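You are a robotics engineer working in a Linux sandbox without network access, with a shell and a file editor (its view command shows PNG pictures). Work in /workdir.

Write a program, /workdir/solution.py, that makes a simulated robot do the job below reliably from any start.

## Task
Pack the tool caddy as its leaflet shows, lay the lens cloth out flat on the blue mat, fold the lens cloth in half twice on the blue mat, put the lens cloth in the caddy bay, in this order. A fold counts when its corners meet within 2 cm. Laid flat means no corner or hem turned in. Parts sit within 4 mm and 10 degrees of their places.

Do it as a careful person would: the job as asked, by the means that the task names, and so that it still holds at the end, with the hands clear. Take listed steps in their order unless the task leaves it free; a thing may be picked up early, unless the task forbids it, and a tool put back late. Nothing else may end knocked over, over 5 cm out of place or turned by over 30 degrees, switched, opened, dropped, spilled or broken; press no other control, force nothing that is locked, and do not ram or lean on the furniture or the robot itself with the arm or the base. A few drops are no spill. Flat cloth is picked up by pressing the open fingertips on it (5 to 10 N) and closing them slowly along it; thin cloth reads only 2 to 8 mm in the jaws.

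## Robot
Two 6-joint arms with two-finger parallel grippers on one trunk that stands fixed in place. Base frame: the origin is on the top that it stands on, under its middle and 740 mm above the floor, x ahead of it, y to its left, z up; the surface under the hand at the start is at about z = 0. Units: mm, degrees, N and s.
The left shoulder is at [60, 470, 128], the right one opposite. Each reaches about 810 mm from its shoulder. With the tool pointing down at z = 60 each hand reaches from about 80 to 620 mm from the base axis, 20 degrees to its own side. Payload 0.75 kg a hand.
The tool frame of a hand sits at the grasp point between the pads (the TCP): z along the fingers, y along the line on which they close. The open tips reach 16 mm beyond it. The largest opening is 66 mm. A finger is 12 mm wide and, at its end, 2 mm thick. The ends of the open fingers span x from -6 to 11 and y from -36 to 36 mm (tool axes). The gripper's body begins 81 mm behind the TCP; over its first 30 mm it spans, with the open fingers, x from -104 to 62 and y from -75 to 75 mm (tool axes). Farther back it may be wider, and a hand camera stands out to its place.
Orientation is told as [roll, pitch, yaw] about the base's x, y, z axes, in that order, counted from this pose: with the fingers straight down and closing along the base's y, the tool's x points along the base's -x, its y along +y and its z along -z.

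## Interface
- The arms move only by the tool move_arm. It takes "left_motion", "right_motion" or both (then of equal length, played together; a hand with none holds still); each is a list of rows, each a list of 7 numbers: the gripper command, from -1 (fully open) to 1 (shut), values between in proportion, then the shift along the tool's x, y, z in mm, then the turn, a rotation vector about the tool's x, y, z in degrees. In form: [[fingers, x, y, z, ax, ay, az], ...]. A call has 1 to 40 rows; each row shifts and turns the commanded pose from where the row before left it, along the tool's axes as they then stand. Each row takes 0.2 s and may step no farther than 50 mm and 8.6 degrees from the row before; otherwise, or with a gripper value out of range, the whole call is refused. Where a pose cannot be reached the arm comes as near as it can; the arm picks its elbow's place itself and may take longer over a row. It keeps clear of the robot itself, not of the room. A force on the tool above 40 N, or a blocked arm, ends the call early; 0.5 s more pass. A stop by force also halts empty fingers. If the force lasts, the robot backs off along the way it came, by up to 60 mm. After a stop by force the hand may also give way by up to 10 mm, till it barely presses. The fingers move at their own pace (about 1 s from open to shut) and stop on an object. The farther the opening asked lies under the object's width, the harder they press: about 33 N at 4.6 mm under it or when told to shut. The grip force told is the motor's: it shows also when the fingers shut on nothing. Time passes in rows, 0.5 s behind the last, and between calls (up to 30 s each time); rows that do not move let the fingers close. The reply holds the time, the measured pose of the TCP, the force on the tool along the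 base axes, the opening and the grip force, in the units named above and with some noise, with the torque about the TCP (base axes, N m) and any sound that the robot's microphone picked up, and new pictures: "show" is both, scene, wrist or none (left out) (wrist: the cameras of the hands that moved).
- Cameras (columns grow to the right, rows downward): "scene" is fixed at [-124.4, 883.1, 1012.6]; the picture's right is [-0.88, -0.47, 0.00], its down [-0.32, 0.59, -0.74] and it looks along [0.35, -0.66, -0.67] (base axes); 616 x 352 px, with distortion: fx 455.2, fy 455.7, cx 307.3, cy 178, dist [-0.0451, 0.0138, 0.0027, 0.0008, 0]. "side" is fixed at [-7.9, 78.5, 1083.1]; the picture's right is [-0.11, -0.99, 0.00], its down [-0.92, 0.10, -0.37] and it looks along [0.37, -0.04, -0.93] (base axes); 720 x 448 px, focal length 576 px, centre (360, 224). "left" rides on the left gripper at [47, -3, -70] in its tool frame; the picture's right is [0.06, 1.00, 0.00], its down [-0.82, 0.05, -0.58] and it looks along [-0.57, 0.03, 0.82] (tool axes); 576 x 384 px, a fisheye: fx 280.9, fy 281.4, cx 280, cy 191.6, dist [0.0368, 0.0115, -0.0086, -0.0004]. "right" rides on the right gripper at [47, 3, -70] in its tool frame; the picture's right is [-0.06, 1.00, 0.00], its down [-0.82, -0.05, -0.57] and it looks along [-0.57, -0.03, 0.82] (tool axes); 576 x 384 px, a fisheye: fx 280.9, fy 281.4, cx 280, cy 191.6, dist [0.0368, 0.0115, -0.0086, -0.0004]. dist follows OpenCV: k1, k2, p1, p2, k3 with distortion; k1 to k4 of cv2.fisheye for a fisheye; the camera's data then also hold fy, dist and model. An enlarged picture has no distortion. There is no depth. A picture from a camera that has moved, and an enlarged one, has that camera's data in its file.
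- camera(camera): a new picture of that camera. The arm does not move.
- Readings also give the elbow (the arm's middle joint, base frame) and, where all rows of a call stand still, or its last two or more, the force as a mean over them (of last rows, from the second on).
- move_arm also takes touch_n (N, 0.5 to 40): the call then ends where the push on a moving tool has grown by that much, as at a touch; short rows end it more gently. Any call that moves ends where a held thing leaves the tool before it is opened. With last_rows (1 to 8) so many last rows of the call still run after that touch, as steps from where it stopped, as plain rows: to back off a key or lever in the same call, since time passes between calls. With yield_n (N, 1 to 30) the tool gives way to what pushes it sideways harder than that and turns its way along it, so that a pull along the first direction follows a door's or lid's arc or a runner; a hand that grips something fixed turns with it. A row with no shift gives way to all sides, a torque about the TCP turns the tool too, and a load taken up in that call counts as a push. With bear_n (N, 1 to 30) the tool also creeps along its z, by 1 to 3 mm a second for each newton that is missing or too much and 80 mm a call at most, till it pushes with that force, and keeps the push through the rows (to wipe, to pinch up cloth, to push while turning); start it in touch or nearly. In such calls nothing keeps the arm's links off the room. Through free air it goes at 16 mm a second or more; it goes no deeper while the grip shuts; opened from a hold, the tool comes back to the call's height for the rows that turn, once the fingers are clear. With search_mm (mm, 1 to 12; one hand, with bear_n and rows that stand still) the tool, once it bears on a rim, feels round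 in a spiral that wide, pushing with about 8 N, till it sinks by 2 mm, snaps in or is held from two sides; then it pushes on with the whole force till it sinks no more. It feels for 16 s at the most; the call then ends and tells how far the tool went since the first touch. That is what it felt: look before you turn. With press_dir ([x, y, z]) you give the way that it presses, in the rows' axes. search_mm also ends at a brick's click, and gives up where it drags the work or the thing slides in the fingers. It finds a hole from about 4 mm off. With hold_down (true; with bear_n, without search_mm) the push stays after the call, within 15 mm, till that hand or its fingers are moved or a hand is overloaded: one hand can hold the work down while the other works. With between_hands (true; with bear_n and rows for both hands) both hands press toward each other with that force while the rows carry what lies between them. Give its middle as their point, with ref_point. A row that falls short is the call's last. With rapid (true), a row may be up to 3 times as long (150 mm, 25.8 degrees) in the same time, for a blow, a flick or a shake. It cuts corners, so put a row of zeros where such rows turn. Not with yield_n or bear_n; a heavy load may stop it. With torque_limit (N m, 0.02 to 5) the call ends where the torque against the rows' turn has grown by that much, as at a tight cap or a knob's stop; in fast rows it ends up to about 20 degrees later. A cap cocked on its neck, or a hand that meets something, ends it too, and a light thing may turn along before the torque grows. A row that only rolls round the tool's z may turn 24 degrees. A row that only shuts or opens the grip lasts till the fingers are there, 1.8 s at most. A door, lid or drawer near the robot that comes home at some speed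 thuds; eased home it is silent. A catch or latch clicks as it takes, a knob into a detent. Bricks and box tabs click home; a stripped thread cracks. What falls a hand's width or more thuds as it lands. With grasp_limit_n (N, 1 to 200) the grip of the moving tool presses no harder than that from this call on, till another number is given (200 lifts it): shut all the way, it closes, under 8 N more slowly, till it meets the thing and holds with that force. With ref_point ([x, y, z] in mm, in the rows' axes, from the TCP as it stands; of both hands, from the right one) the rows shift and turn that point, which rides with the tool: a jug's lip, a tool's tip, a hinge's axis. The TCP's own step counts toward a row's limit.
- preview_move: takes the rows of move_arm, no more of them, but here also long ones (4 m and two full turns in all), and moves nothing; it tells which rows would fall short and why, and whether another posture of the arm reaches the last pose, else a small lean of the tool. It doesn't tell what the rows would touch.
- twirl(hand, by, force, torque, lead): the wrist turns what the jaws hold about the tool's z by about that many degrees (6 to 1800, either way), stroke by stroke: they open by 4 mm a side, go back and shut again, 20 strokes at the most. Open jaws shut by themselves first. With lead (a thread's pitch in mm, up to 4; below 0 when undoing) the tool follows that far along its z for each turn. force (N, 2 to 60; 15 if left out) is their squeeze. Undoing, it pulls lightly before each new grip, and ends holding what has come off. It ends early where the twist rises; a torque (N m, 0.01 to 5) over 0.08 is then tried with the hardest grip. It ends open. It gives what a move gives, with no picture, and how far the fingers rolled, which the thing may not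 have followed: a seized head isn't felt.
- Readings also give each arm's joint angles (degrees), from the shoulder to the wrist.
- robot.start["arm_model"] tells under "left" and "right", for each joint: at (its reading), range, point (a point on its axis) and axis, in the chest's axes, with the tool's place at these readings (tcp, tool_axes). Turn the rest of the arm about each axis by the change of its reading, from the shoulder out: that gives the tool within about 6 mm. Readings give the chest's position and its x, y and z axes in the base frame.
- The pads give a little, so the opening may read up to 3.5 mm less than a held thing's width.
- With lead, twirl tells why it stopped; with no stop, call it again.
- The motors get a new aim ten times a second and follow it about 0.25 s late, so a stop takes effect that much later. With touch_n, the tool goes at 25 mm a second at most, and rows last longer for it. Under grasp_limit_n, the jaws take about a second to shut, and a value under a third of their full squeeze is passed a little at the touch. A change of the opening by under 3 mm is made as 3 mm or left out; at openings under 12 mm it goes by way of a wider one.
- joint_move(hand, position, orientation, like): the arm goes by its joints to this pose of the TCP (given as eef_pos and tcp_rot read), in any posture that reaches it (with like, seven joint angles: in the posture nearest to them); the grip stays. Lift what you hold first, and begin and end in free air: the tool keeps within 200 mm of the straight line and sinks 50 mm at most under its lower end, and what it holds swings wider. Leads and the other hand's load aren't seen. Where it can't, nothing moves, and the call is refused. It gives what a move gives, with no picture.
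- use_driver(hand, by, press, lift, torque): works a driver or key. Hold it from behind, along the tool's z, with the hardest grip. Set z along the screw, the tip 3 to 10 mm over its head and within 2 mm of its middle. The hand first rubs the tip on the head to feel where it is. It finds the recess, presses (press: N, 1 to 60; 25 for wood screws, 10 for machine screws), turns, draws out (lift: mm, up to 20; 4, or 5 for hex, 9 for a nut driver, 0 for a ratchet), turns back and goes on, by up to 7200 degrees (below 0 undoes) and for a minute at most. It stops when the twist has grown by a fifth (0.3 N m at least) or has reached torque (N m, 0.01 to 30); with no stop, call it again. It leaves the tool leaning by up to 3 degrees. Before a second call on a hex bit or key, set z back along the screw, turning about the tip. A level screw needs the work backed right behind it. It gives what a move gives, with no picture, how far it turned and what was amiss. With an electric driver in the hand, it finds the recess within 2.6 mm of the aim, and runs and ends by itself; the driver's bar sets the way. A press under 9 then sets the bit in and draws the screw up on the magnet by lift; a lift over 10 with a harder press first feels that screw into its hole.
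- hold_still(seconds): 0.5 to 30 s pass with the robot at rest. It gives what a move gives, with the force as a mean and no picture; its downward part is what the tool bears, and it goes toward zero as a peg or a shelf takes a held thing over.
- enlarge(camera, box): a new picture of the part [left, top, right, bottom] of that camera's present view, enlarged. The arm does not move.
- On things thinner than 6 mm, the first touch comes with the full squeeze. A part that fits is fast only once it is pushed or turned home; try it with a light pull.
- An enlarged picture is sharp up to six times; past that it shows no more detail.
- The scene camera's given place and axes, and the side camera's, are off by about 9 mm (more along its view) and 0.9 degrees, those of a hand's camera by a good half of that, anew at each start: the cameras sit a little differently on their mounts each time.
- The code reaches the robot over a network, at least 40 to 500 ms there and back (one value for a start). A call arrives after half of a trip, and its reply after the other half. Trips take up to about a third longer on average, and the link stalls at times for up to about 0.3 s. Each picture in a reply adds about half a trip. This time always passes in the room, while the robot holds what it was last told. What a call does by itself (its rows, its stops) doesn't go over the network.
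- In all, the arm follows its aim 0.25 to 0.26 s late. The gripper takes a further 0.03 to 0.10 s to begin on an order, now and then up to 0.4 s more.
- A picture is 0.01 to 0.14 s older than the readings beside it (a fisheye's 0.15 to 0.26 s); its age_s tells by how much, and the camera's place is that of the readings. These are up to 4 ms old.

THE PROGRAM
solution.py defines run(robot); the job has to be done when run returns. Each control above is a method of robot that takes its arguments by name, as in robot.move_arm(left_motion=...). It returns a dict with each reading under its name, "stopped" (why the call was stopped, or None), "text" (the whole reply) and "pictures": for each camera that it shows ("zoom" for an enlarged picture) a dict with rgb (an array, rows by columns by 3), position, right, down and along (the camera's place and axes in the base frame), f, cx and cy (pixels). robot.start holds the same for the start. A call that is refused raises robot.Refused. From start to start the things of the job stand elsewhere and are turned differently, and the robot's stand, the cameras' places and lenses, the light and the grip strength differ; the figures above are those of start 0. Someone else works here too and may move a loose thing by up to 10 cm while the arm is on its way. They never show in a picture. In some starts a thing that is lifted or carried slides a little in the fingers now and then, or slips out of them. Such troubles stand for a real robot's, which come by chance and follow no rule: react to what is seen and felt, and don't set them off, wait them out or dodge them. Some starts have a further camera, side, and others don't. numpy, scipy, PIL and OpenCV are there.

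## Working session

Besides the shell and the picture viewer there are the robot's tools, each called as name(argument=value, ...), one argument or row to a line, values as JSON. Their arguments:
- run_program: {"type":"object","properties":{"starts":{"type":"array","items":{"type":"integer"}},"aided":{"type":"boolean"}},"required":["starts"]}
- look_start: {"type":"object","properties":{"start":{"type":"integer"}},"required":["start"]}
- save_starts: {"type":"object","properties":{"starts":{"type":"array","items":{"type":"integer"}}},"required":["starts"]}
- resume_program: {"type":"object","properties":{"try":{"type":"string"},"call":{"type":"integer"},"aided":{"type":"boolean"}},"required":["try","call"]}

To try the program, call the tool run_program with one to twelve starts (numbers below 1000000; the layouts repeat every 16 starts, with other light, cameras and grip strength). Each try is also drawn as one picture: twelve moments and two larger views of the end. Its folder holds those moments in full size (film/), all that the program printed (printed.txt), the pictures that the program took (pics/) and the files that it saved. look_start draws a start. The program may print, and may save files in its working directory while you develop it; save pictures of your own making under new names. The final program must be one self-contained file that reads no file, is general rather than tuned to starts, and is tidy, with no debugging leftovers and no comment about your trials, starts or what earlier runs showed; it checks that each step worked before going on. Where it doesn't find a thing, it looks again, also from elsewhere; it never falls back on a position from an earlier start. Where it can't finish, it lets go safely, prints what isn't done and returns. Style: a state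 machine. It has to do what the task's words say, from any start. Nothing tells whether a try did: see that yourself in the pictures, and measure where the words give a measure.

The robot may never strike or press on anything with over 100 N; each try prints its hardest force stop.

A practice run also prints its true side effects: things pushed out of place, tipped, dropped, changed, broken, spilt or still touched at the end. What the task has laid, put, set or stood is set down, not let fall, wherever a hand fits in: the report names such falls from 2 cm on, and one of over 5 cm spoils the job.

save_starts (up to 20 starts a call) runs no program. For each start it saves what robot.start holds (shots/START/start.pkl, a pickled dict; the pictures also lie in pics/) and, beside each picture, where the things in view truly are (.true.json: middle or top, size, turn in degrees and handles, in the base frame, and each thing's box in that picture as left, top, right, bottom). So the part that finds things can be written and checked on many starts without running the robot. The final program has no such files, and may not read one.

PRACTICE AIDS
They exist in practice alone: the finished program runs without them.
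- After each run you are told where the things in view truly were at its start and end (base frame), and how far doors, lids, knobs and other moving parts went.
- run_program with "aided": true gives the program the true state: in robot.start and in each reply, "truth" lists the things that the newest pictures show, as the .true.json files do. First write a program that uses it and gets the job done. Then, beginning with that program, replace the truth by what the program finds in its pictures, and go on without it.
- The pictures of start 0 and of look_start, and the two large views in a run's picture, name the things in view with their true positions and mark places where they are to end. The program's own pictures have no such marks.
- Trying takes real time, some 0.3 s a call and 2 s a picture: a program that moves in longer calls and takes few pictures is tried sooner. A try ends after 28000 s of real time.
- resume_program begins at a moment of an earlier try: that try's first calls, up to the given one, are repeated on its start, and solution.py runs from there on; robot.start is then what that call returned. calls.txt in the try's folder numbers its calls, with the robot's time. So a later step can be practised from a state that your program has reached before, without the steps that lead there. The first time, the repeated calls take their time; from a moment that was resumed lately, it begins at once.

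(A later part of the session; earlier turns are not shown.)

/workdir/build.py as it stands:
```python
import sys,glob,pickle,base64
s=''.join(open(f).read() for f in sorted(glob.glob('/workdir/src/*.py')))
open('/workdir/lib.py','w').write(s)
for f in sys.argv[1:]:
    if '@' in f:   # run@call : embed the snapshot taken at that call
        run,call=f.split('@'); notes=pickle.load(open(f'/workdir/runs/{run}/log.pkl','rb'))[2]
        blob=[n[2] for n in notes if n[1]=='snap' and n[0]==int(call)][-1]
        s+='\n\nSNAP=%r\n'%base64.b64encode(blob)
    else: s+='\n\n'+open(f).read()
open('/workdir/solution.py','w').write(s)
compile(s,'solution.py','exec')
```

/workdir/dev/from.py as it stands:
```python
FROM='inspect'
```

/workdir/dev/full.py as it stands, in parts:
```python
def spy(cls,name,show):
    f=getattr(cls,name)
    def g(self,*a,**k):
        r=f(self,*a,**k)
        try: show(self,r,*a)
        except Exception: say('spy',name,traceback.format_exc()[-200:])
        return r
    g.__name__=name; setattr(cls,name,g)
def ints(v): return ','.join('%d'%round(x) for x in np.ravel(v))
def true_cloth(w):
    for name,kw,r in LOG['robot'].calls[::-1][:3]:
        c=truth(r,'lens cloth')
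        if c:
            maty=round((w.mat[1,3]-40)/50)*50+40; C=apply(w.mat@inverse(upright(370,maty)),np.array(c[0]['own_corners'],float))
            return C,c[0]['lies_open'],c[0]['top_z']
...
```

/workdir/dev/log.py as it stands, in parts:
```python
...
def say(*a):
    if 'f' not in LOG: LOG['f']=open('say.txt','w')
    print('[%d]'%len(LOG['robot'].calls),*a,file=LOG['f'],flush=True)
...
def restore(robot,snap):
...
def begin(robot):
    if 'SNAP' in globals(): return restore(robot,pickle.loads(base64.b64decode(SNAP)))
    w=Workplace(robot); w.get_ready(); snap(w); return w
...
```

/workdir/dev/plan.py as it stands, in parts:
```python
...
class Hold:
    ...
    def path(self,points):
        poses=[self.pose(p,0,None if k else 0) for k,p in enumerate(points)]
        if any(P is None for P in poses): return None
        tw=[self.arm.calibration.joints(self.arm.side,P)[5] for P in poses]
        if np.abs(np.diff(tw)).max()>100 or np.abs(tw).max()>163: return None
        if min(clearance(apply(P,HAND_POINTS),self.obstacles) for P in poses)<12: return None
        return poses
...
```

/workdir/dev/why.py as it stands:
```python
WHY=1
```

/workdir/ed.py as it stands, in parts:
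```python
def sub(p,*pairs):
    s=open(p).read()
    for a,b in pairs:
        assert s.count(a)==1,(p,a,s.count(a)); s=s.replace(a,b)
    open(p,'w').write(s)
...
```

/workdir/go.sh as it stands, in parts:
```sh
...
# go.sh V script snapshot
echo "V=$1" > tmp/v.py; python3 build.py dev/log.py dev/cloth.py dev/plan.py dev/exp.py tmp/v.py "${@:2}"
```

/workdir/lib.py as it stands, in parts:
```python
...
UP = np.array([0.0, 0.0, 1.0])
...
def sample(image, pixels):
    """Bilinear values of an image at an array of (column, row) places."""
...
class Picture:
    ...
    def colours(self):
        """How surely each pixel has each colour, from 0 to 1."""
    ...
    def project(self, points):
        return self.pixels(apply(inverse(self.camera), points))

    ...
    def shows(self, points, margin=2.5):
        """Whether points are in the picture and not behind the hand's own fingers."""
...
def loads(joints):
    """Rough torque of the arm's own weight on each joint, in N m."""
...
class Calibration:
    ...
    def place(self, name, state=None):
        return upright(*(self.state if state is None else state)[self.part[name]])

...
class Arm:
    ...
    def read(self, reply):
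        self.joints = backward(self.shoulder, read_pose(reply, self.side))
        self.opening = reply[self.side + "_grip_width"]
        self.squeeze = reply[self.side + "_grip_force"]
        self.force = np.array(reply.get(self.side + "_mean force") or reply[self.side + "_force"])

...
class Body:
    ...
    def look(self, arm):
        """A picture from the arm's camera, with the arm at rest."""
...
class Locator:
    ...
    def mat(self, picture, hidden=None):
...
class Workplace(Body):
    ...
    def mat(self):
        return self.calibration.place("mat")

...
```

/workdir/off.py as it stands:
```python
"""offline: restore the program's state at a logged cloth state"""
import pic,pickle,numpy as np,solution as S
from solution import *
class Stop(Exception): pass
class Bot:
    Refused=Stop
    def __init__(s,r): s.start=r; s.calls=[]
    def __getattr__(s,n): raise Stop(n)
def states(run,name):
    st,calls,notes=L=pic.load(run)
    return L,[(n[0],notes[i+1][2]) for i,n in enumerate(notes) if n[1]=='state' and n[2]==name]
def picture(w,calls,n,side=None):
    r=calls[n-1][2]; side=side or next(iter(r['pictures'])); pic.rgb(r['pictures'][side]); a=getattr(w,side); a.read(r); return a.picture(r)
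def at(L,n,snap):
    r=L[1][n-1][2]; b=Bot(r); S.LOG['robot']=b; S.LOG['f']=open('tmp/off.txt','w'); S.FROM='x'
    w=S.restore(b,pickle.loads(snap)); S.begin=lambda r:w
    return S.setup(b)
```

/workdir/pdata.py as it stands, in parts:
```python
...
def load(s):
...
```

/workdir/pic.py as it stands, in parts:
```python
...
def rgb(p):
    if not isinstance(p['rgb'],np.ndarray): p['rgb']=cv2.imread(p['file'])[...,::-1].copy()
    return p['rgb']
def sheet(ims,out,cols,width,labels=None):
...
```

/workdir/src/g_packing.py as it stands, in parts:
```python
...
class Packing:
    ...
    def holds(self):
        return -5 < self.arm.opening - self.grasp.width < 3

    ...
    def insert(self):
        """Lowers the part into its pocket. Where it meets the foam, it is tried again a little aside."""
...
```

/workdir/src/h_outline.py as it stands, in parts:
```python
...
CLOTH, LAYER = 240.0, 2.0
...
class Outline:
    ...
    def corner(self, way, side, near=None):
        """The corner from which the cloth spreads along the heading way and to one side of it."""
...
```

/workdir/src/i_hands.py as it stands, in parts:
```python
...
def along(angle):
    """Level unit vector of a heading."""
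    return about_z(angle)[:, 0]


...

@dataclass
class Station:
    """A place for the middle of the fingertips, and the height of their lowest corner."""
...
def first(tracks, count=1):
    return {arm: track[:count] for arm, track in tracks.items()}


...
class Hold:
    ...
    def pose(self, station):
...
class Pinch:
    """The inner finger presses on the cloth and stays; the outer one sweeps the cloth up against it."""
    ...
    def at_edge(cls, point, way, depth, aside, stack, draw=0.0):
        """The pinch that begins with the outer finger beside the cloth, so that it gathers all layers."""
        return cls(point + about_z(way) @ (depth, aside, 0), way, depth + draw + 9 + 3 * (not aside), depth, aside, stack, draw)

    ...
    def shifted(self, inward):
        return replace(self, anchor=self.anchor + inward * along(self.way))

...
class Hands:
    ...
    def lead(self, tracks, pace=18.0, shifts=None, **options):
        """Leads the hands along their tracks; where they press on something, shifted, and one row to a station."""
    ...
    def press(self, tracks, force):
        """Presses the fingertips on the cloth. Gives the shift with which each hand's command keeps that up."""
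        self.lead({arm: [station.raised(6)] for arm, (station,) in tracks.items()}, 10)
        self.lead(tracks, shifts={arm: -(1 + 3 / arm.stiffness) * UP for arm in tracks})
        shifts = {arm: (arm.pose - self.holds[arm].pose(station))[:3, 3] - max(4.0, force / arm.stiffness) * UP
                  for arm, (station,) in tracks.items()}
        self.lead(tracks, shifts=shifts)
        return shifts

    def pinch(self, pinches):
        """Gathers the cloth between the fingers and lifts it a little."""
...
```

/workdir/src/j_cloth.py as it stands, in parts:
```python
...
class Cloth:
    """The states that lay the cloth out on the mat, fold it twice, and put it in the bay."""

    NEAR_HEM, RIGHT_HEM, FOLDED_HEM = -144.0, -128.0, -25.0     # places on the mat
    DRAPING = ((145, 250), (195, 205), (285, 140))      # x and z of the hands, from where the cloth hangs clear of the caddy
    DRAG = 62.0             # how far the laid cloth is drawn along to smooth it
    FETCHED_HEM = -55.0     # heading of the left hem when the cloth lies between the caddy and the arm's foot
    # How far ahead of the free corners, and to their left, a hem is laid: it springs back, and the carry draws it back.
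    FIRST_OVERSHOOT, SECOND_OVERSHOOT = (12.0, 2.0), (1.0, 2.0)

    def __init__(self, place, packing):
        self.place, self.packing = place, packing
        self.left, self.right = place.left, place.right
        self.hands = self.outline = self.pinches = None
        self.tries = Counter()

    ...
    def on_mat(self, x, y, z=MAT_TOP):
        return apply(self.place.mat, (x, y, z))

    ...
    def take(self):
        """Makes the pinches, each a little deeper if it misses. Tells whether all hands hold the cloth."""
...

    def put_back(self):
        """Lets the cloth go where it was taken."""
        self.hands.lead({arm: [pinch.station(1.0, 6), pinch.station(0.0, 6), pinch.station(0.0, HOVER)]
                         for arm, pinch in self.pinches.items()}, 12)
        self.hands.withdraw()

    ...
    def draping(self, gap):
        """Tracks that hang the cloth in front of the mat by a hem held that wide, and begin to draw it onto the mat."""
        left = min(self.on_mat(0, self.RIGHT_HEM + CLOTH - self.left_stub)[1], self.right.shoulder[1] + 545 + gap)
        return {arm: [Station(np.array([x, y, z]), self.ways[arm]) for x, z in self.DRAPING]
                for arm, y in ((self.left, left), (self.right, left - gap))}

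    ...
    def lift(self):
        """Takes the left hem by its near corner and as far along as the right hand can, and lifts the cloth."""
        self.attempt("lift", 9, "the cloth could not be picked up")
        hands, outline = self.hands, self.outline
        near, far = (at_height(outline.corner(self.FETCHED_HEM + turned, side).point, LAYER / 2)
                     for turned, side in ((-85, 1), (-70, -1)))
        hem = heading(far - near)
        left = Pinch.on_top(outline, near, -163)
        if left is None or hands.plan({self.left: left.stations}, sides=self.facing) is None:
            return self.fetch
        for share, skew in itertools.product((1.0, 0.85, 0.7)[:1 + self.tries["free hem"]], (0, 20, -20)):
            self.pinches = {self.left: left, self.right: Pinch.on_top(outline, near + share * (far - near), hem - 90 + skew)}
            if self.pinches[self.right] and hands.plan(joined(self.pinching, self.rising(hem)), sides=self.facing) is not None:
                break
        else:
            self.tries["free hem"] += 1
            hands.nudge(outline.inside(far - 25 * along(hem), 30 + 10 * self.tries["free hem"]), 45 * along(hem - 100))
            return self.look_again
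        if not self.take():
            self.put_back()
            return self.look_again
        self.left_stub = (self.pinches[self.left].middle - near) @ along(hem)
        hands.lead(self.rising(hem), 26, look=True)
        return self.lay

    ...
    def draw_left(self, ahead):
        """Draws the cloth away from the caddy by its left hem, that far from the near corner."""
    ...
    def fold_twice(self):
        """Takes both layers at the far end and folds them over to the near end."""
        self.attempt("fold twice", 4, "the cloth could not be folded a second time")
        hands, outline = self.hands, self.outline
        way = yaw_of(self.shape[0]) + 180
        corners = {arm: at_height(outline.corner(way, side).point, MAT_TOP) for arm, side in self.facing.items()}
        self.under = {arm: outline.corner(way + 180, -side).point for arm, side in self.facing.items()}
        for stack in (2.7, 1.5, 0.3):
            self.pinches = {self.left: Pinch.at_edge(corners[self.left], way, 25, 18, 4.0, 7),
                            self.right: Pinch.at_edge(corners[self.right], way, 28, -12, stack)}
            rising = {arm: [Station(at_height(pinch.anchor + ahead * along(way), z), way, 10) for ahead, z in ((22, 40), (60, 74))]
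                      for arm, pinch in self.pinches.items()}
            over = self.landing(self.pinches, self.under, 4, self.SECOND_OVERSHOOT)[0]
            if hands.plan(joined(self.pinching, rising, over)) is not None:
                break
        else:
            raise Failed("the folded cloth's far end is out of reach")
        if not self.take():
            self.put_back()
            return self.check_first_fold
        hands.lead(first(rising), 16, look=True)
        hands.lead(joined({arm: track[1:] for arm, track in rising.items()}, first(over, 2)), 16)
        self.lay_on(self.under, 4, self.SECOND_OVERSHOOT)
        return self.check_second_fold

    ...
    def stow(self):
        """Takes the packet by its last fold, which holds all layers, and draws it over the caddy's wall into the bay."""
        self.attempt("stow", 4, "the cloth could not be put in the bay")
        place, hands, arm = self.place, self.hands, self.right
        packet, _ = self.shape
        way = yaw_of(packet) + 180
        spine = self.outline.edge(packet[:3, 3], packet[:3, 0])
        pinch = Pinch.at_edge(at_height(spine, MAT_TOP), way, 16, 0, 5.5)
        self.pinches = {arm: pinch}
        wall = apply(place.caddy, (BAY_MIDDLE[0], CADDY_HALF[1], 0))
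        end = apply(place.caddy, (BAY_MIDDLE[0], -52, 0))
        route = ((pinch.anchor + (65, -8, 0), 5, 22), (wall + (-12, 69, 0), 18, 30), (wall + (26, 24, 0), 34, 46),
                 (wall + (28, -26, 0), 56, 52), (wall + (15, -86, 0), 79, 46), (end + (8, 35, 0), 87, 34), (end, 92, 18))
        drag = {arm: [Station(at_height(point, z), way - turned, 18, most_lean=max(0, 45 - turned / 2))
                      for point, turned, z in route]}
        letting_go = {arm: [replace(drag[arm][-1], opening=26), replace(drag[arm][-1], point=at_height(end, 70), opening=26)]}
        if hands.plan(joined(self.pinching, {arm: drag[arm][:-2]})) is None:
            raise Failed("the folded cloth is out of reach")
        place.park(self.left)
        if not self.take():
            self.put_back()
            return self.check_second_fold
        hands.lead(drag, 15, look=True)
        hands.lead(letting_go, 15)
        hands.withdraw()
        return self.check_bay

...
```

View /workdir/tmp/a.png

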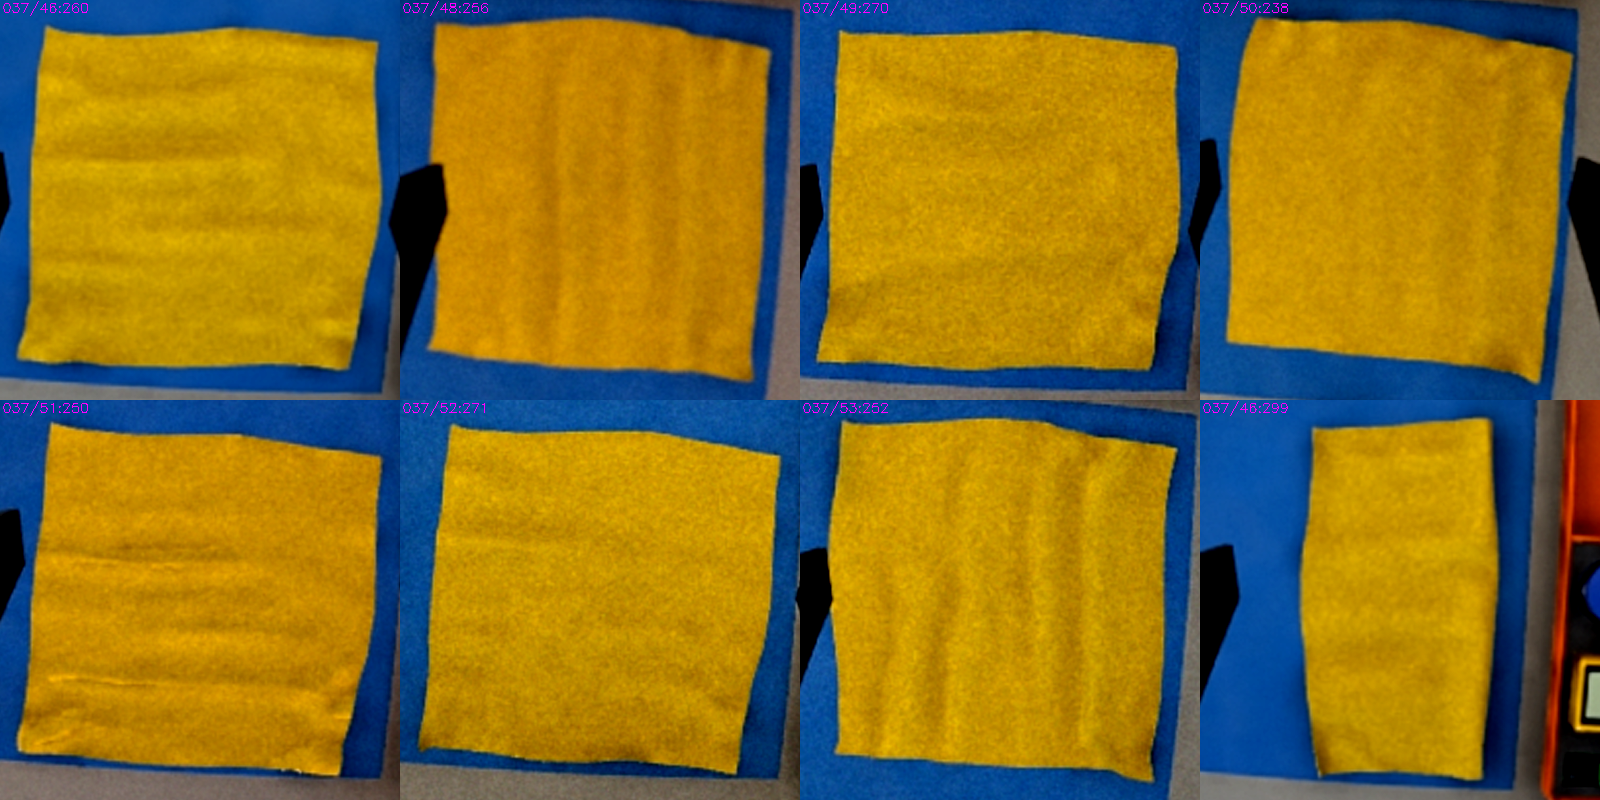

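```bash
cd /workdir; cat calls.py | head -20; python3 calls.py 037_start48 221-227 | cut -c1-170; python3 calls.py 037_start51 216-219 | cut -c1-170; sed -n '/>> turn_over/,/pinch/p' runs/037_start48/say.txt | head -12 | cut -c1-170; cat src/c_robot.py | sed -n '/^class Arm/,$p'
```

```text
import sys,pic,pickle
from lib import *
np.set_printoptions(suppress=True,precision=1,linewidth=200)
st,calls,notes=pic.load(sys.argv[1]); a,b=map(int,sys.argv[2].split('-'))
sn=[n for n in notes if n[1]=='snap']
cal=Calibration.__new__(Calibration); cal.__dict__.update(pickle.loads(sn[0][2])['cal'])
for n in range(a,min(b,len(calls))+1):
    name,kw,r=calls[n-1]
    if 'left_eef_pos' not in r: continue
    out=f"{n} {name} t={r['time_s']}"
    for s in ('left','right'):
        if s+'_motion' in kw or kw.get('hand')==s:
            T=cal.tool(s,backward(cal.shoulder[s],read_pose(r,s)))
            out+=f" | {s[0]}{len(kw.get(s+'_motion',()))} tip{apply(T,TIP)} z{T[:3,2].round(2).tolist()} F{np.array(r[s+'_force'])} o{r[s+'_grip_width']}"
    print(out,(r['stopped'] or '')[:60])
221 move_arm t=623.1 | l7 tip[230.8 259.    9.2] z[0.04, 0.01, -1.0] F[ 0.1  1.3 -1.3] o37.0 | r7 tip[264.2  38.1   8.3] z[0.03, 0.07, -1.0] F[-2.4 -4.9 -1.9] o37.0 
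222 move_arm t=624.6 | l4 tip[231.2 257.8   3.6] z[0.04, 0.01, -1.0] F[ 0.   0.3 13.7] o36.8 | r4 tip[264.6  39.1   3.2] z[0.03, 0.08, -1.0] F[ 0.3 -0.1 12.4] o37.0 
223 move_arm t=626.0 | l4 tip[231.8 257.8   3.6] z[0.04, 0.0, -1.0] F[-6.3  2.6 26.6] o36.2 | r4 tip[264.8  39.2   3.1] z[0.03, 0.08, -1.0] F[ -4.6 -15.3  11.4] o37.4 
224 move_arm t=627.9 | l12 tip[228.2 257.2   3.8] z[0.05, 0.01, -1.0] F[-6.9  2.1 12.7] o29.8 | r12 tip[271.9  41.9   3.8] z[0.07, 0.09, -0.99] F[-2.7 -5.7 -1.4] o9.1 sto
225 joint_move t=628.8 | l0 tip[227.7 257.3   3.9] z[0.04, 0.01, -1.0] F[-0.6  1.5  0.8] o30.6 
226 joint_move t=629.6 | r0 tip[272.   41.6   4.3] z[0.07, 0.09, -0.99] F[1.5 1.2 0.4] o9.0 
227 move_arm t=631.7 | l7 tip[248.1 260.1  19.1] z[0.1, 0.01, -0.99] F[ 0.3 -0.8 -0.5] o1.4 | r7 tip[280.7  40.7  20. ] z[0.09, 0.09, -0.99] F[-1.1 -1.7 -1. ] o1.8 
216 move_arm t=588.1 | l4 tip[244.1 240.4   4.1] z[0.04, -0.14, -0.99] F[ 1.4  0.8 11.9] o36.5 | r4 tip[239.6  18.1   3.6] z[0.04, 0.07, -1.0] F[ 0.3 -1.2 17.5] o37.7 
217 move_arm t=589.5 | l4 tip[244.3 240.4   4. ] z[0.04, -0.15, -0.99] F[-2.5  3.1 18.1] o36.8 | r4 tip[239.7  18.2   3.7] z[0.04, 0.07, -1.0] F[ -6.4 -17.8  12.3] o38.0 
218 move_arm t=591.1 | l12 tip[243.6 240.3   4. ] z[0.04, -0.14, -0.99] F[ 1.2 -0.5  1.1] o25.5 | r12 tip[241.9  19.6   3.7] z[0.06, 0.08, -1.0] F[-0.5 -0.9  2.4] o8.1 st
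219 joint_move t=591.9 | l0 tip[243.6 240.5   4. ] z[0.04, -0.14, -0.99] F[ 0.7 -0.1  0.6] o25.2 
[217] >> turn_over
[217]   plan 0 [('l', -1, 0), ('r', 1, 4)]
[220]     lead l 231,260,46 o37.0 F-1,1,-2 r 266,36,48 o37.0 F2,2,0 | 460,301,3 221,271,6 258,26,4 438,76,3 open 0.85 top 26
[220]     fitted [-0.5 -0.1] G28 aside -12
[220]     fitted [-0.6  0.4] G28 aside 12
[223]     press l F-5,2,25 off [ 1.9 -0.4  0.7] tilt [-0.3 -0.2] r F-5,-15,11 off [ 0.3  2.  -0. ] tilt [ 0.1 -0.3]
[224]   call move_arm stopped: stopped in row 7 (left hand): the force on the tool passed its limit at 44 N (the readings
[227]     lead l 248,260,19 o1.4 F0,-1,0 r 281,41,20 o1.8 F-1,-2,-1 | 444,307,3 246,263,36 282,27,31 438,76,3 open 0.73 top 37
[227]     pinch l at 248,261,2 G28 o1.4 r at 283,40,2 G28 o1.8
class Arm:
    """One arm, moved in true poses."""

    def __init__(self, robot, calibration, side):
        self.robot, self.calibration, self.side = robot, calibration, side
        self.shoulder = calibration.shoulder[side]
        self.friction = Friction()
        self.grip = -1.0
        self.read(robot.start)
        self.lose_aim()

    def read(self, reply):
        self.joints = backward(self.shoulder, read_pose(reply, self.side))
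        self.opening = reply[self.side + "_grip_width"]
        self.squeeze = reply[self.side + "_grip_force"]
        self.force = np.array(reply.get(self.side + "_mean force") or reply[self.side + "_force"])

    @property
    def pose(self):
        return self.calibration.tool(self.side, self.joints)

    @property
    def tip(self):
        return apply(self.pose, TIP)

    @property
    def solids(self):
        return hand_solids(self.pose, self.opening)

    def reaches(self, pose):
        joints = self.calibration.joints(self.side, pose)
        return bool((joints >= JOINT_LOW).all() and (joints <= JOINT_HIGH).all())

    def stretch(self, pose):
        """Distance from the shoulder to the wrist."""
        return np.linalg.norm(pose[:3, 3] - HAND_LENGTH * pose[:3, 2] - self.shoulder)

    def at_ease(self, pose):
        return self.stretch(pose) < FULL_STRETCH and self.reaches(pose)

    def foot_gap(self, pose, opening):
        """About how much nearer to its own foot the arm would still let the hand come."""
        balls = apply(pose, np.array([(0, 20 + opening / 2, -32), (0, -20 - opening / 2, -32), (-10, 0, -180)]))
        offsets = balls - level([self.shoulder] * 3, 0) - np.minimum(balls[:, 2:], 45) * UP
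        return (np.linalg.norm(offsets, axis=1) - (138, 138, 212)).min()

    def eased(self, pose):
        """The pose, leaning outward or inward about the fingertips as far as it takes to reach it."""
        tip = apply(pose, TIP)
        axis = np.cross(unit((tip - self.shoulder) * (1, 1, 0)), UP)
        leaning = (frame(tip, turn(axis * angle) @ pose[:3, :3]) @ frame(-TIP)
                   for angle in sorted(span(44, 2), key=abs))
        return next(filter(self.at_ease, leaning), pose)

    def twist(self, pose):
        return self.calibration.joints(self.side, pose)[5]

    def set_opening(self, width):
        self.grip = float(np.clip(1 - 2 * width / WIDEST, -1, 1))

    def lose_aim(self):
        """After a stop, the arm's command is only known to be near where the arm is."""
        self.aim, self.lost = self.joints.copy(), True

    def reset_aim(self):
        """Gives the arm a known command again."""
        aim = self.joints + self.friction.lead(self.joints, 0)
        pose = forward(self.shoulder, aim)
        angles = Rotation.from_matrix(pose[:3, :3] @ POINTING_DOWN).as_euler("xyz", degrees=True)
        try:
            reply = self.robot.joint_move(hand=self.side, position=pose[:3, 3].tolist(), orientation=angles.tolist())
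        except self.robot.Refused:
            return
        self.read(reply)
        self.aim, self.lost = aim, bool(reply["stopped"])

    def _polar(self, pose):
        """Bearing, radius, height, lean and twist of a pose, as seen from the shoulder."""
        offset = pose[:3, 3] - self.shoulder
        hand = about_z(-heading(offset)) @ pose[:3, :3]
        axis = np.cross(-UP, hand[:, 2])
        lean = unit(axis) * np.degrees(np.arctan2(np.linalg.norm(axis), -hand[2, 2]))
        twist = yaw_of(POINTING_DOWN @ turn(-lean) @ hand)
        twist += 360 * round((self.twist(pose) - twist) / 360)
        return np.r_[heading(offset), np.hypot(*offset[:2]), offset[2], lean, twist]

    def line(self, start, end, pace, swing=False, count=None):
        """Poses from start to end, pace apart: straight, or swinging round the shoulder."""
        a, b = self._polar(start), self._polar(end)
        length = max(np.linalg.norm(end[:3, 3] - start[:3, 3]), swing * abs(b[0] - a[0]) * 5)
        turning = np.linalg.norm(b[3:] - a[3:]) + abs(b[0] - a[0]) * swing
        poses = []
        for share in np.linspace(0, 1, (count or int(max(length / pace, turning / 7)) + 1) + 1)[1:]:
            c = a + share * (b - a)
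            position = self.shoulder + about_z(c[0]) @ (c[1], 0, c[2])
            if not swing:
                position = start[:3, 3] + share * (end[:3, 3] - start[:3, 3])
            bearing = about_z(heading(position - self.shoulder))
            poses.append(frame(position, bearing @ turn(c[3:6]) @ POINTING_DOWN @ about_z(c[6])))
        return poses

    def routes(self, start, end, pace):
        """Ways of swinging from start to end: the direct one, then others that keep nearer the shoulder."""
        offsets = [(pose[:3, 3] - self.shoulder) * (1, 1, 0) for pose in (start, end)]
        for pull in (0, 70, 140, 220):
            most = max(250.0, max(map(np.linalg.norm, offsets)) - pull)
            inner = [self.eased(moved(pose, unit(offset) * min(0.0, most - np.linalg.norm(offset)))) if pull else pose
                     for pose, offset in zip((start, end), offsets)]
            corners = [start, *inner, end]
            yield [pose for a, b in zip(corners, corners[1:]) if not np.allclose(a, b)
                   for pose in self.line(a, b, pace, swing=True)] or [end]

    def through(self, poses, pace, swing=False):
        corners = [self.pose] + list(poses)
        return [pose for a, b in zip(corners, corners[1:]) for pose in self.line(a, b, pace, swing)]

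    @property
    def stiffness(self):
        """Force in N with which the tool presses for each mm that it is sent into the table."""
        return min(5.0, 3.5e5 / np.sum((self.pose[:2, 3] - self.shoulder[:2]) ** 2))

    def aims(self, poses, relax=True):
        """Joint commands that lead the arm along the poses; relaxed, it ends without any lead."""
        anchor, ways, aims = self.joints.copy(), np.zeros(6), []
        for pose in poses:
            joints = np.clip(self.calibration.joints(self.side, pose), JOINT_LOW - 2, JOINT_HIGH + 2)
            turning = np.abs(joints - anchor) > 0.04
            ways = np.where(turning, np.sign(joints - anchor), ways)
            anchor = np.where(turning, joints, anchor)
            aims.append(joints + self.friction.lead(joints, ways))
        self.wanted = joints, ways
        return aims + [aims[-1]] * 2 + [joints + self.friction.lead(joints, 0 if relax else ways)]

    def rows(self, start, end, count):
        poses = [forward(self.shoulder, joints) for joints in np.linspace(start, end, count + 1)]
        return np.array([step_between(a, b) for a, b in zip(poses, poses[1:])])

    def picture(self, reply):
        tool = self.pose
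        return Picture(reply["pictures"][self.side], self.side, self.joints, self.opening, tool,
                       tool @ self.calibration.camera_in_tool(self.side))


class Body:
    """Both arms, and the calls that move them."""

    def __init__(self, robot):
        self.robot = robot
        self.calibration = Calibration(robot.start)
        self.left, self.right = (Arm(robot, self.calibration, side) for side in ("left", "right"))
        self.reply = robot.start

    def play(self, aims, look=False, grips=None, **options):
        """Plays joint commands, a list for each arm, together. Tells whether they ran through."""
        rows = {arm: [] for arm in aims}
        last = {arm: arm.aim for arm in aims}
        for index in range(max(map(len, aims.values()))):
            goal = {arm: path[min(index, len(path) - 1)] for arm, path in aims.items()}
            for count in itertools.count(1):
                pieces = {arm: arm.rows(last[arm], goal[arm], count) for arm in aims}
                if all((np.linalg.norm(piece.reshape(-1, 2, 3), axis=2) < (45.0, 8.0)).all() for piece in pieces.values()):
                    break
            for arm in aims:
                if grips and arm in grips:
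                    arm.grip = float(grips[arm][min(index, len(grips[arm]) - 1)])
                rows[arm] += [[arm.grip] + row for row in pieces[arm].round(5).tolist()]
            last = goal
        total = len(next(iter(rows.values())))
        for first in range(0, total, 40):
            call = {arm.side + "_motion": rows[arm][first:first + 40] for arm in aims}
            if look and first + 40 >= total:
                call["show"] = "wrist"
            self.take(self.robot.move_arm(**call, **options))
            if self.reply["stopped"] or "out of reach" in self.reply["text"]:
                for arm in aims:
                    arm.lose_aim()
                return False
        for arm in aims:
            arm.aim = last[arm]
        return True

    def take(self, reply):
        self.reply = reply
        self.left.read(reply)
        self.right.read(reply)

    def follow(self, paths, look=False, free=True, **options):
        """Leads each arm along its poses. In free air, the outcome teaches it its friction."""
        for arm in paths:
            if free and arm.lost:
                arm.reset_aim()
        done = self.play({arm: arm.aims(poses, free) for arm, poses in paths.items()}, look, **options)
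        for arm in paths:
            if done and free and not arm.lost:
                arm.friction.learn(arm.wanted[0], arm.joints, arm.wanted[1])
        return done

    def move(self, arm, *poses, pace=25.0, swing=False, **options):
        return self.follow({arm: arm.through(poses, pace, swing)}, **options)

    def settle(self, arm, pose, across=0.5, along=1.0, angle=0.4, tries=6):
        """Corrects the tool's pose in small moves until it is as close as asked."""
        for _ in range(tries + 1):
            shift = pose[:3, 3] - arm.pose[:3, 3]
            twist = np.linalg.norm(step_between(arm.pose, pose)[3:])
            if np.hypot(*shift[:2]) < across and abs(shift[2]) < along and twist < angle:
                return True
            if not self.move(arm, pose, pace=8):
                break
        return False

    def wait(self, arm, rows=1, **options):
        return self.play({arm: [arm.aim] * rows}, **options)

    def grip(self, arms, width, rows=3, **options):
        """Moves the fingers evenly to a width, and gives them the time to get there."""
        starts = {arm: arm.grip for arm in arms}
        for arm in arms:
            arm.set_opening(width)
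        grips = {arm: np.linspace(starts[arm], arm.grip, rows + 1)[1:] for arm in arms}
        return self.play({arm: [arm.aim] * (rows + 2) for arm in arms}, grips=grips, **options)

    def look(self, arm):
        """A picture from the arm's camera, with the arm at rest."""
        while arm.side not in self.reply.get("pictures", ()) or self.reply is self.robot.start:
            self.wait(arm, look=True)
        picture = arm.picture(self.reply)
        self.reply = {**self.reply, "pictures": {name: data for name, data in self.reply["pictures"].items()
                                                 if name != arm.side}}
        return picture
```

```bash
cd /workdir; python3 - <<'E'
from ed import *
sub('src/i_hands.py',('''        shifts = {arm: (arm.pose - self.holds[arm].pose(station))[:3, 3] - max(4.0, force / arm.stiffness) * UP
                  for arm, (station,) in tracks.items()}
''','''        shifts = {arm: (arm.pose - self.holds[arm].pose(station))[:3, 3]
                  - np.clip(4.0, force / arm.stiffness, 12 / arm.stiffness) * UP for arm, (station,) in tracks.items()}
'''))
sub('src/h_outline.py',('''@dataclass
class Corner:''','''def cloth_at(picture, points):
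    return picture.shows(points) & (sample(picture.colours["yellow"], picture.project(points)) > 0.5)


@dataclass
class Corner:'''))
sub('src/j_cloth.py',
('-144.0, -128.0, -25.0 ','-144.0, -128.0, -37.0 '),
('self.on_mat(0, self.RIGHT_HEM + CLOTH - self.left_stub)[1]','self.on_mat(0, self.RIGHT_HEM + CLOTH - self.left_stub)[1]'),
('''        self.left_stub = (self.pinches[self.left].middle - near) @ along(hem)
''','''        self.left_stub = (self.pinches[self.left].middle - near) @ along(hem) - 25
'''),
('''        hands, outline = self.hands, self.outline
        corners = {self.left: outline.corner(self.ahead, -1), self.right: outline.corner(self.ahead, 1)}
''','''        hands, outline = self.hands, self.outline
        corners = {self.left: outline.corner(self.ahead, -1), self.right: outline.corner(self.ahead, 1)}
        if outline.in_view < 0.93 and self.tries["draw left"] < 2:
            return self.draw_left(0)
'''),
('''            self.put_back()
            return self.inspect
        hands.lead(rising, 16)''','''            self.put_back()
            return self.draw_left(0)
        hands.lead(rising, 16)'''),
('''        for stack in (2.7, 1.5, 0.3):
            self.pinches = {self.left: Pinch.at_edge(corners[self.left], way, 25, 18, 4.0, 7),
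''','''        for stack in (1.5, 0.3):
            self.pinches = {self.left: Pinch.at_edge(corners[self.left], way, 25, 18, self.STACKS[self.tries["fold twice"] - 1], 7),
'''),
('''        if not self.take():
            self.put_back()
            return self.check_first_fold
        hands.lead(first(rising), 16, look=True)
''','''        if not self.take() or not self.lifts_clear(first(rising)):
            self.put_back()
            return self.check_first_fold
'''),
('''    def put_back(self):''','''    def lifts_clear(self, tracks):
        """Lifts the pinched hem, and tells whether no layer has stayed behind on the mat."""
        self.hands.lead(tracks, 16, look=True)
        spots = np.vstack([np.linspace(*(pinch.shifted(inward).anchor for pinch in self.pinches.values()), 12) for inward in (0, 6)])
        return len(self.hands.holding) == 2 and all(cloth_at(self.place.look(arm), spots).sum() < 3 for arm in self.pinches)

    def put_back(self):'''),
('''    def __init__(self, place, packing):''','''    STACKS = (1.5, 0.8, 2.2, 1.5)

    def __init__(self, place, packing):'''),
("way, 16, 0, 5.5)","way, 16, 0, 2.2)"))
sub('build.py',("s+='\\n\\nSNAP=%r\\n'%base64.b64encode(blob)","t=pickle.load(open(f'/workdir/runs/{run}/log.pkl','rb'))[1][int(call)-1][2]['time_s']\n        s+='\\n\\nglobals().setdefault(\"SNAPS\",{})[%r]=%r\\n'%(t,base64.b64encode(blob))"))
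sub('dev/log.py',("if 'SNAP' in globals(): return restore(robot,pickle.loads(base64.b64decode(SNAP)))","if 'SNAPS' in globals(): return restore(robot,pickle.loads(base64.b64decode(SNAPS[min(SNAPS,key=lambda t:abs(t-robot.start['time_s']))])))"))
E
cat > dev/x9.py <<'E'
def corner_near(w,p):
    t=true_cloth(w)
    return '' if t is None else ' '.join(ints(q) for q in t[0] if np.linalg.norm(q-p)<45)
spy(Hands,'smooth',lambda h,r,s:say('    stroke layers',s.layers,'end',ints(s.end),'|',corner_near(h.place,s.end)))
spy(Cloth,'lifts_clear',lambda c,r,*a:say('    lifts clear',r))
E
echo "FROM='fold_twice'" > dev/from.py
python3 build.py dev/log.py dev/why.py dev/full.py dev/x9.py dev/from.py
cat > tmp/lb.py <<'E'
import sys; sys.path.insert(0,'.')
from off import *
import re
for s,n in ((46,309),(50,294),(52,319),(53,300),(49,318),(51,298)):
    L,sts=states('037_start%d'%s,'fold_twice'); w,p,c=at(L,*sts[0])
    line=[l for l in open('runs/037_start%d/say.txt'%s).read().split('>> fold_twice')[1].split('\n') if 'pinch' in l][0]
    A=[np.array(eval(m),float) for m in re.findall(r'at ([-\d,]+) ',line)]
    spots=np.vstack([np.linspace(A[0]-(i,0,0),A[1]-(i,0,0),12) for i in (0,6)])
    print(s,[(side,int(cloth_at(P:=picture(w,L[1],n,side),spots).sum()),int(P.shows(spots).sum())) for side in ('left','right')])
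E
python3 tmp/lb.py
```

```text
46 [('left', 12, 14), ('right', 2, 11)]
50 [('left', 16, 16), ('right', 9, 16)]
52 [('left', 10, 12), ('right', 7, 16)]
53 [('left', 16, 18), ('right', 8, 16)]
49 [('left', 0, 18), ('right', 0, 14)]
51 [('left', 0, 12), ('right', 0, 17)]
```

```bash
cd /workdir; python3 build.py dev/log.py dev/why.py dev/full.py dev/x9.py dev/from.py 037_start46@299 037_start50@277 037_start52@309 037_start53@290
```

```text
(no output)
```

resume_program(
  try="037_start46",
  call=299,
  aided=true,
)

```text
start 46: the program ran to its end; ended at 1122 s after 48 calls; force stops 0; side effects: none; picture: runs/038_start46/film.png
truly, at the start (base frame, mm): solder pump middle [496.0, -362.0, 11.0], turned -86.0 degrees; tip pack middle [363.0, -299.0, 17.0], turned 78.0 degrees; pocket multimeter middle [131.0, -189.0, 15.0], turned -59.0 degrees; meter battery middle [634.0, -433.0, 24.0], turned -83.0 degrees; meter battery middle [579.0, -488.0, 24.0], turned -126.0 degrees; flux bottle middle [416.0, -305.0, 39.0], turned 49.0 degrees; solder spool middle [164.0, -296.0, 15.0], turned -92.0 degrees; tip cleaner middle [393.0, -405.0, 14.0], turned -141.0 degrees; wire spool middle [554.0, -356.0, 17.0], turned -2.0 degrees; wire spool middle [642.0, -568.0, 17.0], turned 12.0 degrees; lens cloth middle [301.0, -527.0, 11.0], its own corners [[187.0, -462.0, 1.0], [182.0, -575.0, 1.0], [423.0, -572.0, 1.0], [420.0, -494.0, 1.0]], 42% lying open; blue mat top [370.0, 140.0, 2.0], turned -90.0 degrees; caddy bay top [482.0, -140.0, 7.0], turned -90.0 degrees; brown mailer right back ear middle [402.0, 501.0, 2.0], turned to 0.0 degrees (shut 90.0, open 0.0); brown mailer right wall top middle [320.0, 460.0, 2.0], turned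 to 0.0 degrees (shut 90.0, open 0.0); brown mailer right outer wall middle [320.0, 492.0, 2.0], turned to -0.0 degrees (shut 90.0, open 0.0)
truly, at the end (base frame, mm): solder pump middle [239.0, -118.0, 23.0], turned -90.0 degrees; tip pack middle [239.0, -218.0, 29.0], turned 90.0 degrees; pocket multimeter middle [295.0, -88.0, 27.0], turned -90.0 degrees; meter battery middle [293.0, -182.0, 36.0], turned 90.0 degrees; meter battery middle [294.0, -151.0, 36.0], turned -90.0 degrees; flux bottle middle [295.0, -218.0, 51.0], turned 78.0 degrees; solder spool middle [362.0, -66.0, 27.0], turned -103.0 degrees; tip cleaner middle [362.0, -120.0, 26.0], turned -112.0 degrees; wire spool middle [362.0, -169.0, 29.0], turned 67.0 degrees; wire spool middle [363.0, -216.0, 29.0], turned 78.0 degrees; lens cloth middle [469.0, -138.0, 12.0], its own corners [[515.0, -65.0, 10.0], [512.0, -90.0, 24.0], [518.0, -77.0, 22.0], [522.0, -75.0, 23.0]], 28% lying open; blue mat top [370.0, 140.0, 2.0], turned -90.0 degrees; caddy bay top [482.0, -140.0, 7.0], turned -90.0 degrees; brown mailer right inner wall middle [320.0, 428.0, 2.0], turned to 0.0 degrees (shut 90.0, open 0.0); brown mailer right wall top middle [320.0, 460.0, 2.0], turned to 0.0 degrees (shut 90.0, open 0.0); brown mailer right outer wall middle [320.0, 492.0, 2.0], turned to -0.0 degrees (shut 90.0, open 0.0)
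truly, parts that move: brown mailer right back ear turns from 90 (shut) to 0 (open) degrees: 0 at the start, 0 to 0 on the way, 0 at the end; brown mailer right wall top turns from 90 (shut) to 0 (open) degrees: 0 at the start, 0 to 0 on the way, 0 at the end; brown mailer right outer wall turns from 90 (shut) to 0 (open) degrees: -0 at the start, -0 to -0 on the way, -0 at the end; brown mailer right inner wall turns from 90 (shut) to 0 (open) degrees: 0 at the start, 0 to 0 on the way, 0 at the end
{} 1121
```

```bash
cd /workdir; ls runs | tail -3
```

```text
037_start54
037_start55
038_start46
```

```bash
cd /workdir; grep -v why runs/038_start46/say.txt | cut -c1-190
```

```text
[0] >> check_first_fold
[2]   overview area 0.536 in view 1.00 | true 232,127,4 470,120,3 468,133,12 228,122,15 open 0.53 top 17
[2] << check_first_fold shape 353,71 0.2 [244.8 128.9] t=964 cpu=0.4
[2] >> fold_twice
[2]   plan 0 [('l', -1, -8), ('r', -1, 32)]
[6]     lead l 463,118,48 o40.8 F0,0,-1 r 469,27,49 o36.5 F0,0,-1 | 232,127,4 470,120,3 468,133,12 228,122,15 open 0.53 top 17
[6]     fitted [2.  0.5] G25 aside 18
[6]     fitted [ 0.5 -1.5] G28 aside -12
[9]     press l F-8,7,9 off [ 1.7 -1.2  1.1] tilt [0.5 0.5] r F-7,-8,7 off [2.7 3.  0.9] tilt [ 0.5 -0.8]
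[11]     lead l 437,115,17 o3.6 F2,-4,0 r 449,28,21 o2.2 F-3,-1,-1 | 232,126,4 437,120,14 438,133,18 232,121,14 open 0.47 top 34
[11]     pinch l at 445,117,2 G25 o3.6 r at 451,25,2 G28 o2.2
[12]     lead l 422,115,40 o3.6 F5,-5,0 r 427,28,40 o2.2 F-4,-3,-1 | 232,126,4 422,120,36 423,132,40 232,121,14 open 0.43 top 54
[12]     lifts clear True
[14]     lead l 255,106,18 o3.6 F1,-6,-1 r 254,17,18 o2.2 F-1,2,-2 | 232,126,5 256,110,16 257,124,19 231,126,13 open 0.26 top 32
[15]     lead l 241,109,49 o28.4 F1,-1,0 r 240,15,50 o27.6 F1,2,0 | 232,126,4 244,104,20 230,118,20 230,123,15 open 0.26 top 27
[16]   plan 0 [('l', 1, 0)]
[19]     lead l 277,111,55 o12.4 F-1,3,-1 | 232,126,4 244,104,20 230,118,20 230,123,15 open 0.26 top 27
[22]     press l F-2,2,8 off [ 0.3  0.1 -1.1] tilt [-0.2 -0.2]
[24]     lead l 250,110,52 o66.0 F-1,0,-1 | 232,126,5 237,106,18 223,118,14 231,124,15 open 0.27 top 28
[24]     stroke layers 4 end 227,109,2 | 232,126,5 237,106,18 223,118,14 231,124,15
[24]   plan 0 [('l', 1, 0)]
[26]     lead l 278,17,51 o11.9 F2,-4,0 | 232,126,5 237,106,18 223,118,14 231,124,15 open 0.27 top 28
[29]     press l F-3,6,9 off [ 1.  -1.1 -1.2] tilt [-0.3 -0.2]
[31]     lead l 251,16,53 o66.0 F1,-1,-1 | 232,126,5 237,107,18 224,121,14 232,127,15 open 0.27 top 23
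[31]     stroke layers 4 end 227,17,2 | 
[32]     under 228,126,4 229,10,4
[32] << fold_twice  t=1054 cpu=1.3
[32] >> check_second_fold
[35]   overview area 0.280 in view 1.00 | true 231,125,5 236,106,18 223,121,14 231,126,15 open 0.27 top 23
[35] << check_second_fold shape 286,67 1.8 [122.9 130.2] t=1071 cpu=0.8
[35] >> stow
[35]   plan 0 [('r', -1, 16)]
[38]     lead r 347,67,50 o27.6 F1,2,0 | 231,125,5 236,106,18 223,121,14 231,126,15 open 0.27 top 23
[38]     fitted [0. 0.] G16 aside 0
[41]     press r F-4,-8,10 off [1.  0.6 0.9] tilt [ 0.1 -0.3]
[43]     lead r 331,67,19 o2.8 F3,3,1 | 231,125,5 241,113,17 231,123,14 233,129,14 open 0.25 top 29
[43]     pinch r at 332,68,2 G16 o2.8
[44]     lead r 482,-194,16 o2.8 F0,0,-2 | 519,-69,10 514,-94,24 520,-81,22 524,-79,24 open 0.27 top 40
[46] << stow  t=1109 cpu=0.3
[46] >> check_bay
[47]   overview area 0.284 in view 1.00 | true 518,-69,10 514,-94,24 520,-81,22 524,-79,23 open 0.28 top 33
[48] << check_bay  t=1121 cpu=0.2
```

```bash
cd /workdir; cat > tmp/cv.py <<'E'
import sys; sys.path.insert(0,'.')
import pic, cv2, numpy as np
ims=[];lab=[]
for s in (46,49,51,52):
    st,calls,notes=pic.load('037_start%d'%s)
    for n in notes:
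        if n[1]=='corner' and n[3]==sys.argv[1]:
            p=calls[n[4]][2]['pictures']['zoom']; ims.append(pic.rgb(p)); lab.append('%d L%d'%(s,n[2]))
print(ims[0].shape,[k for k in p])
pic.sheet(ims,'tmp/a.png',4,1600,lab)
E
python3 tmp/cv.py out
```

```text
(576, 576, 3) ['position', 'right', 'down', 'along', 'f', 'cx', 'cy', 'age_s', 'rgb', 'file']
```

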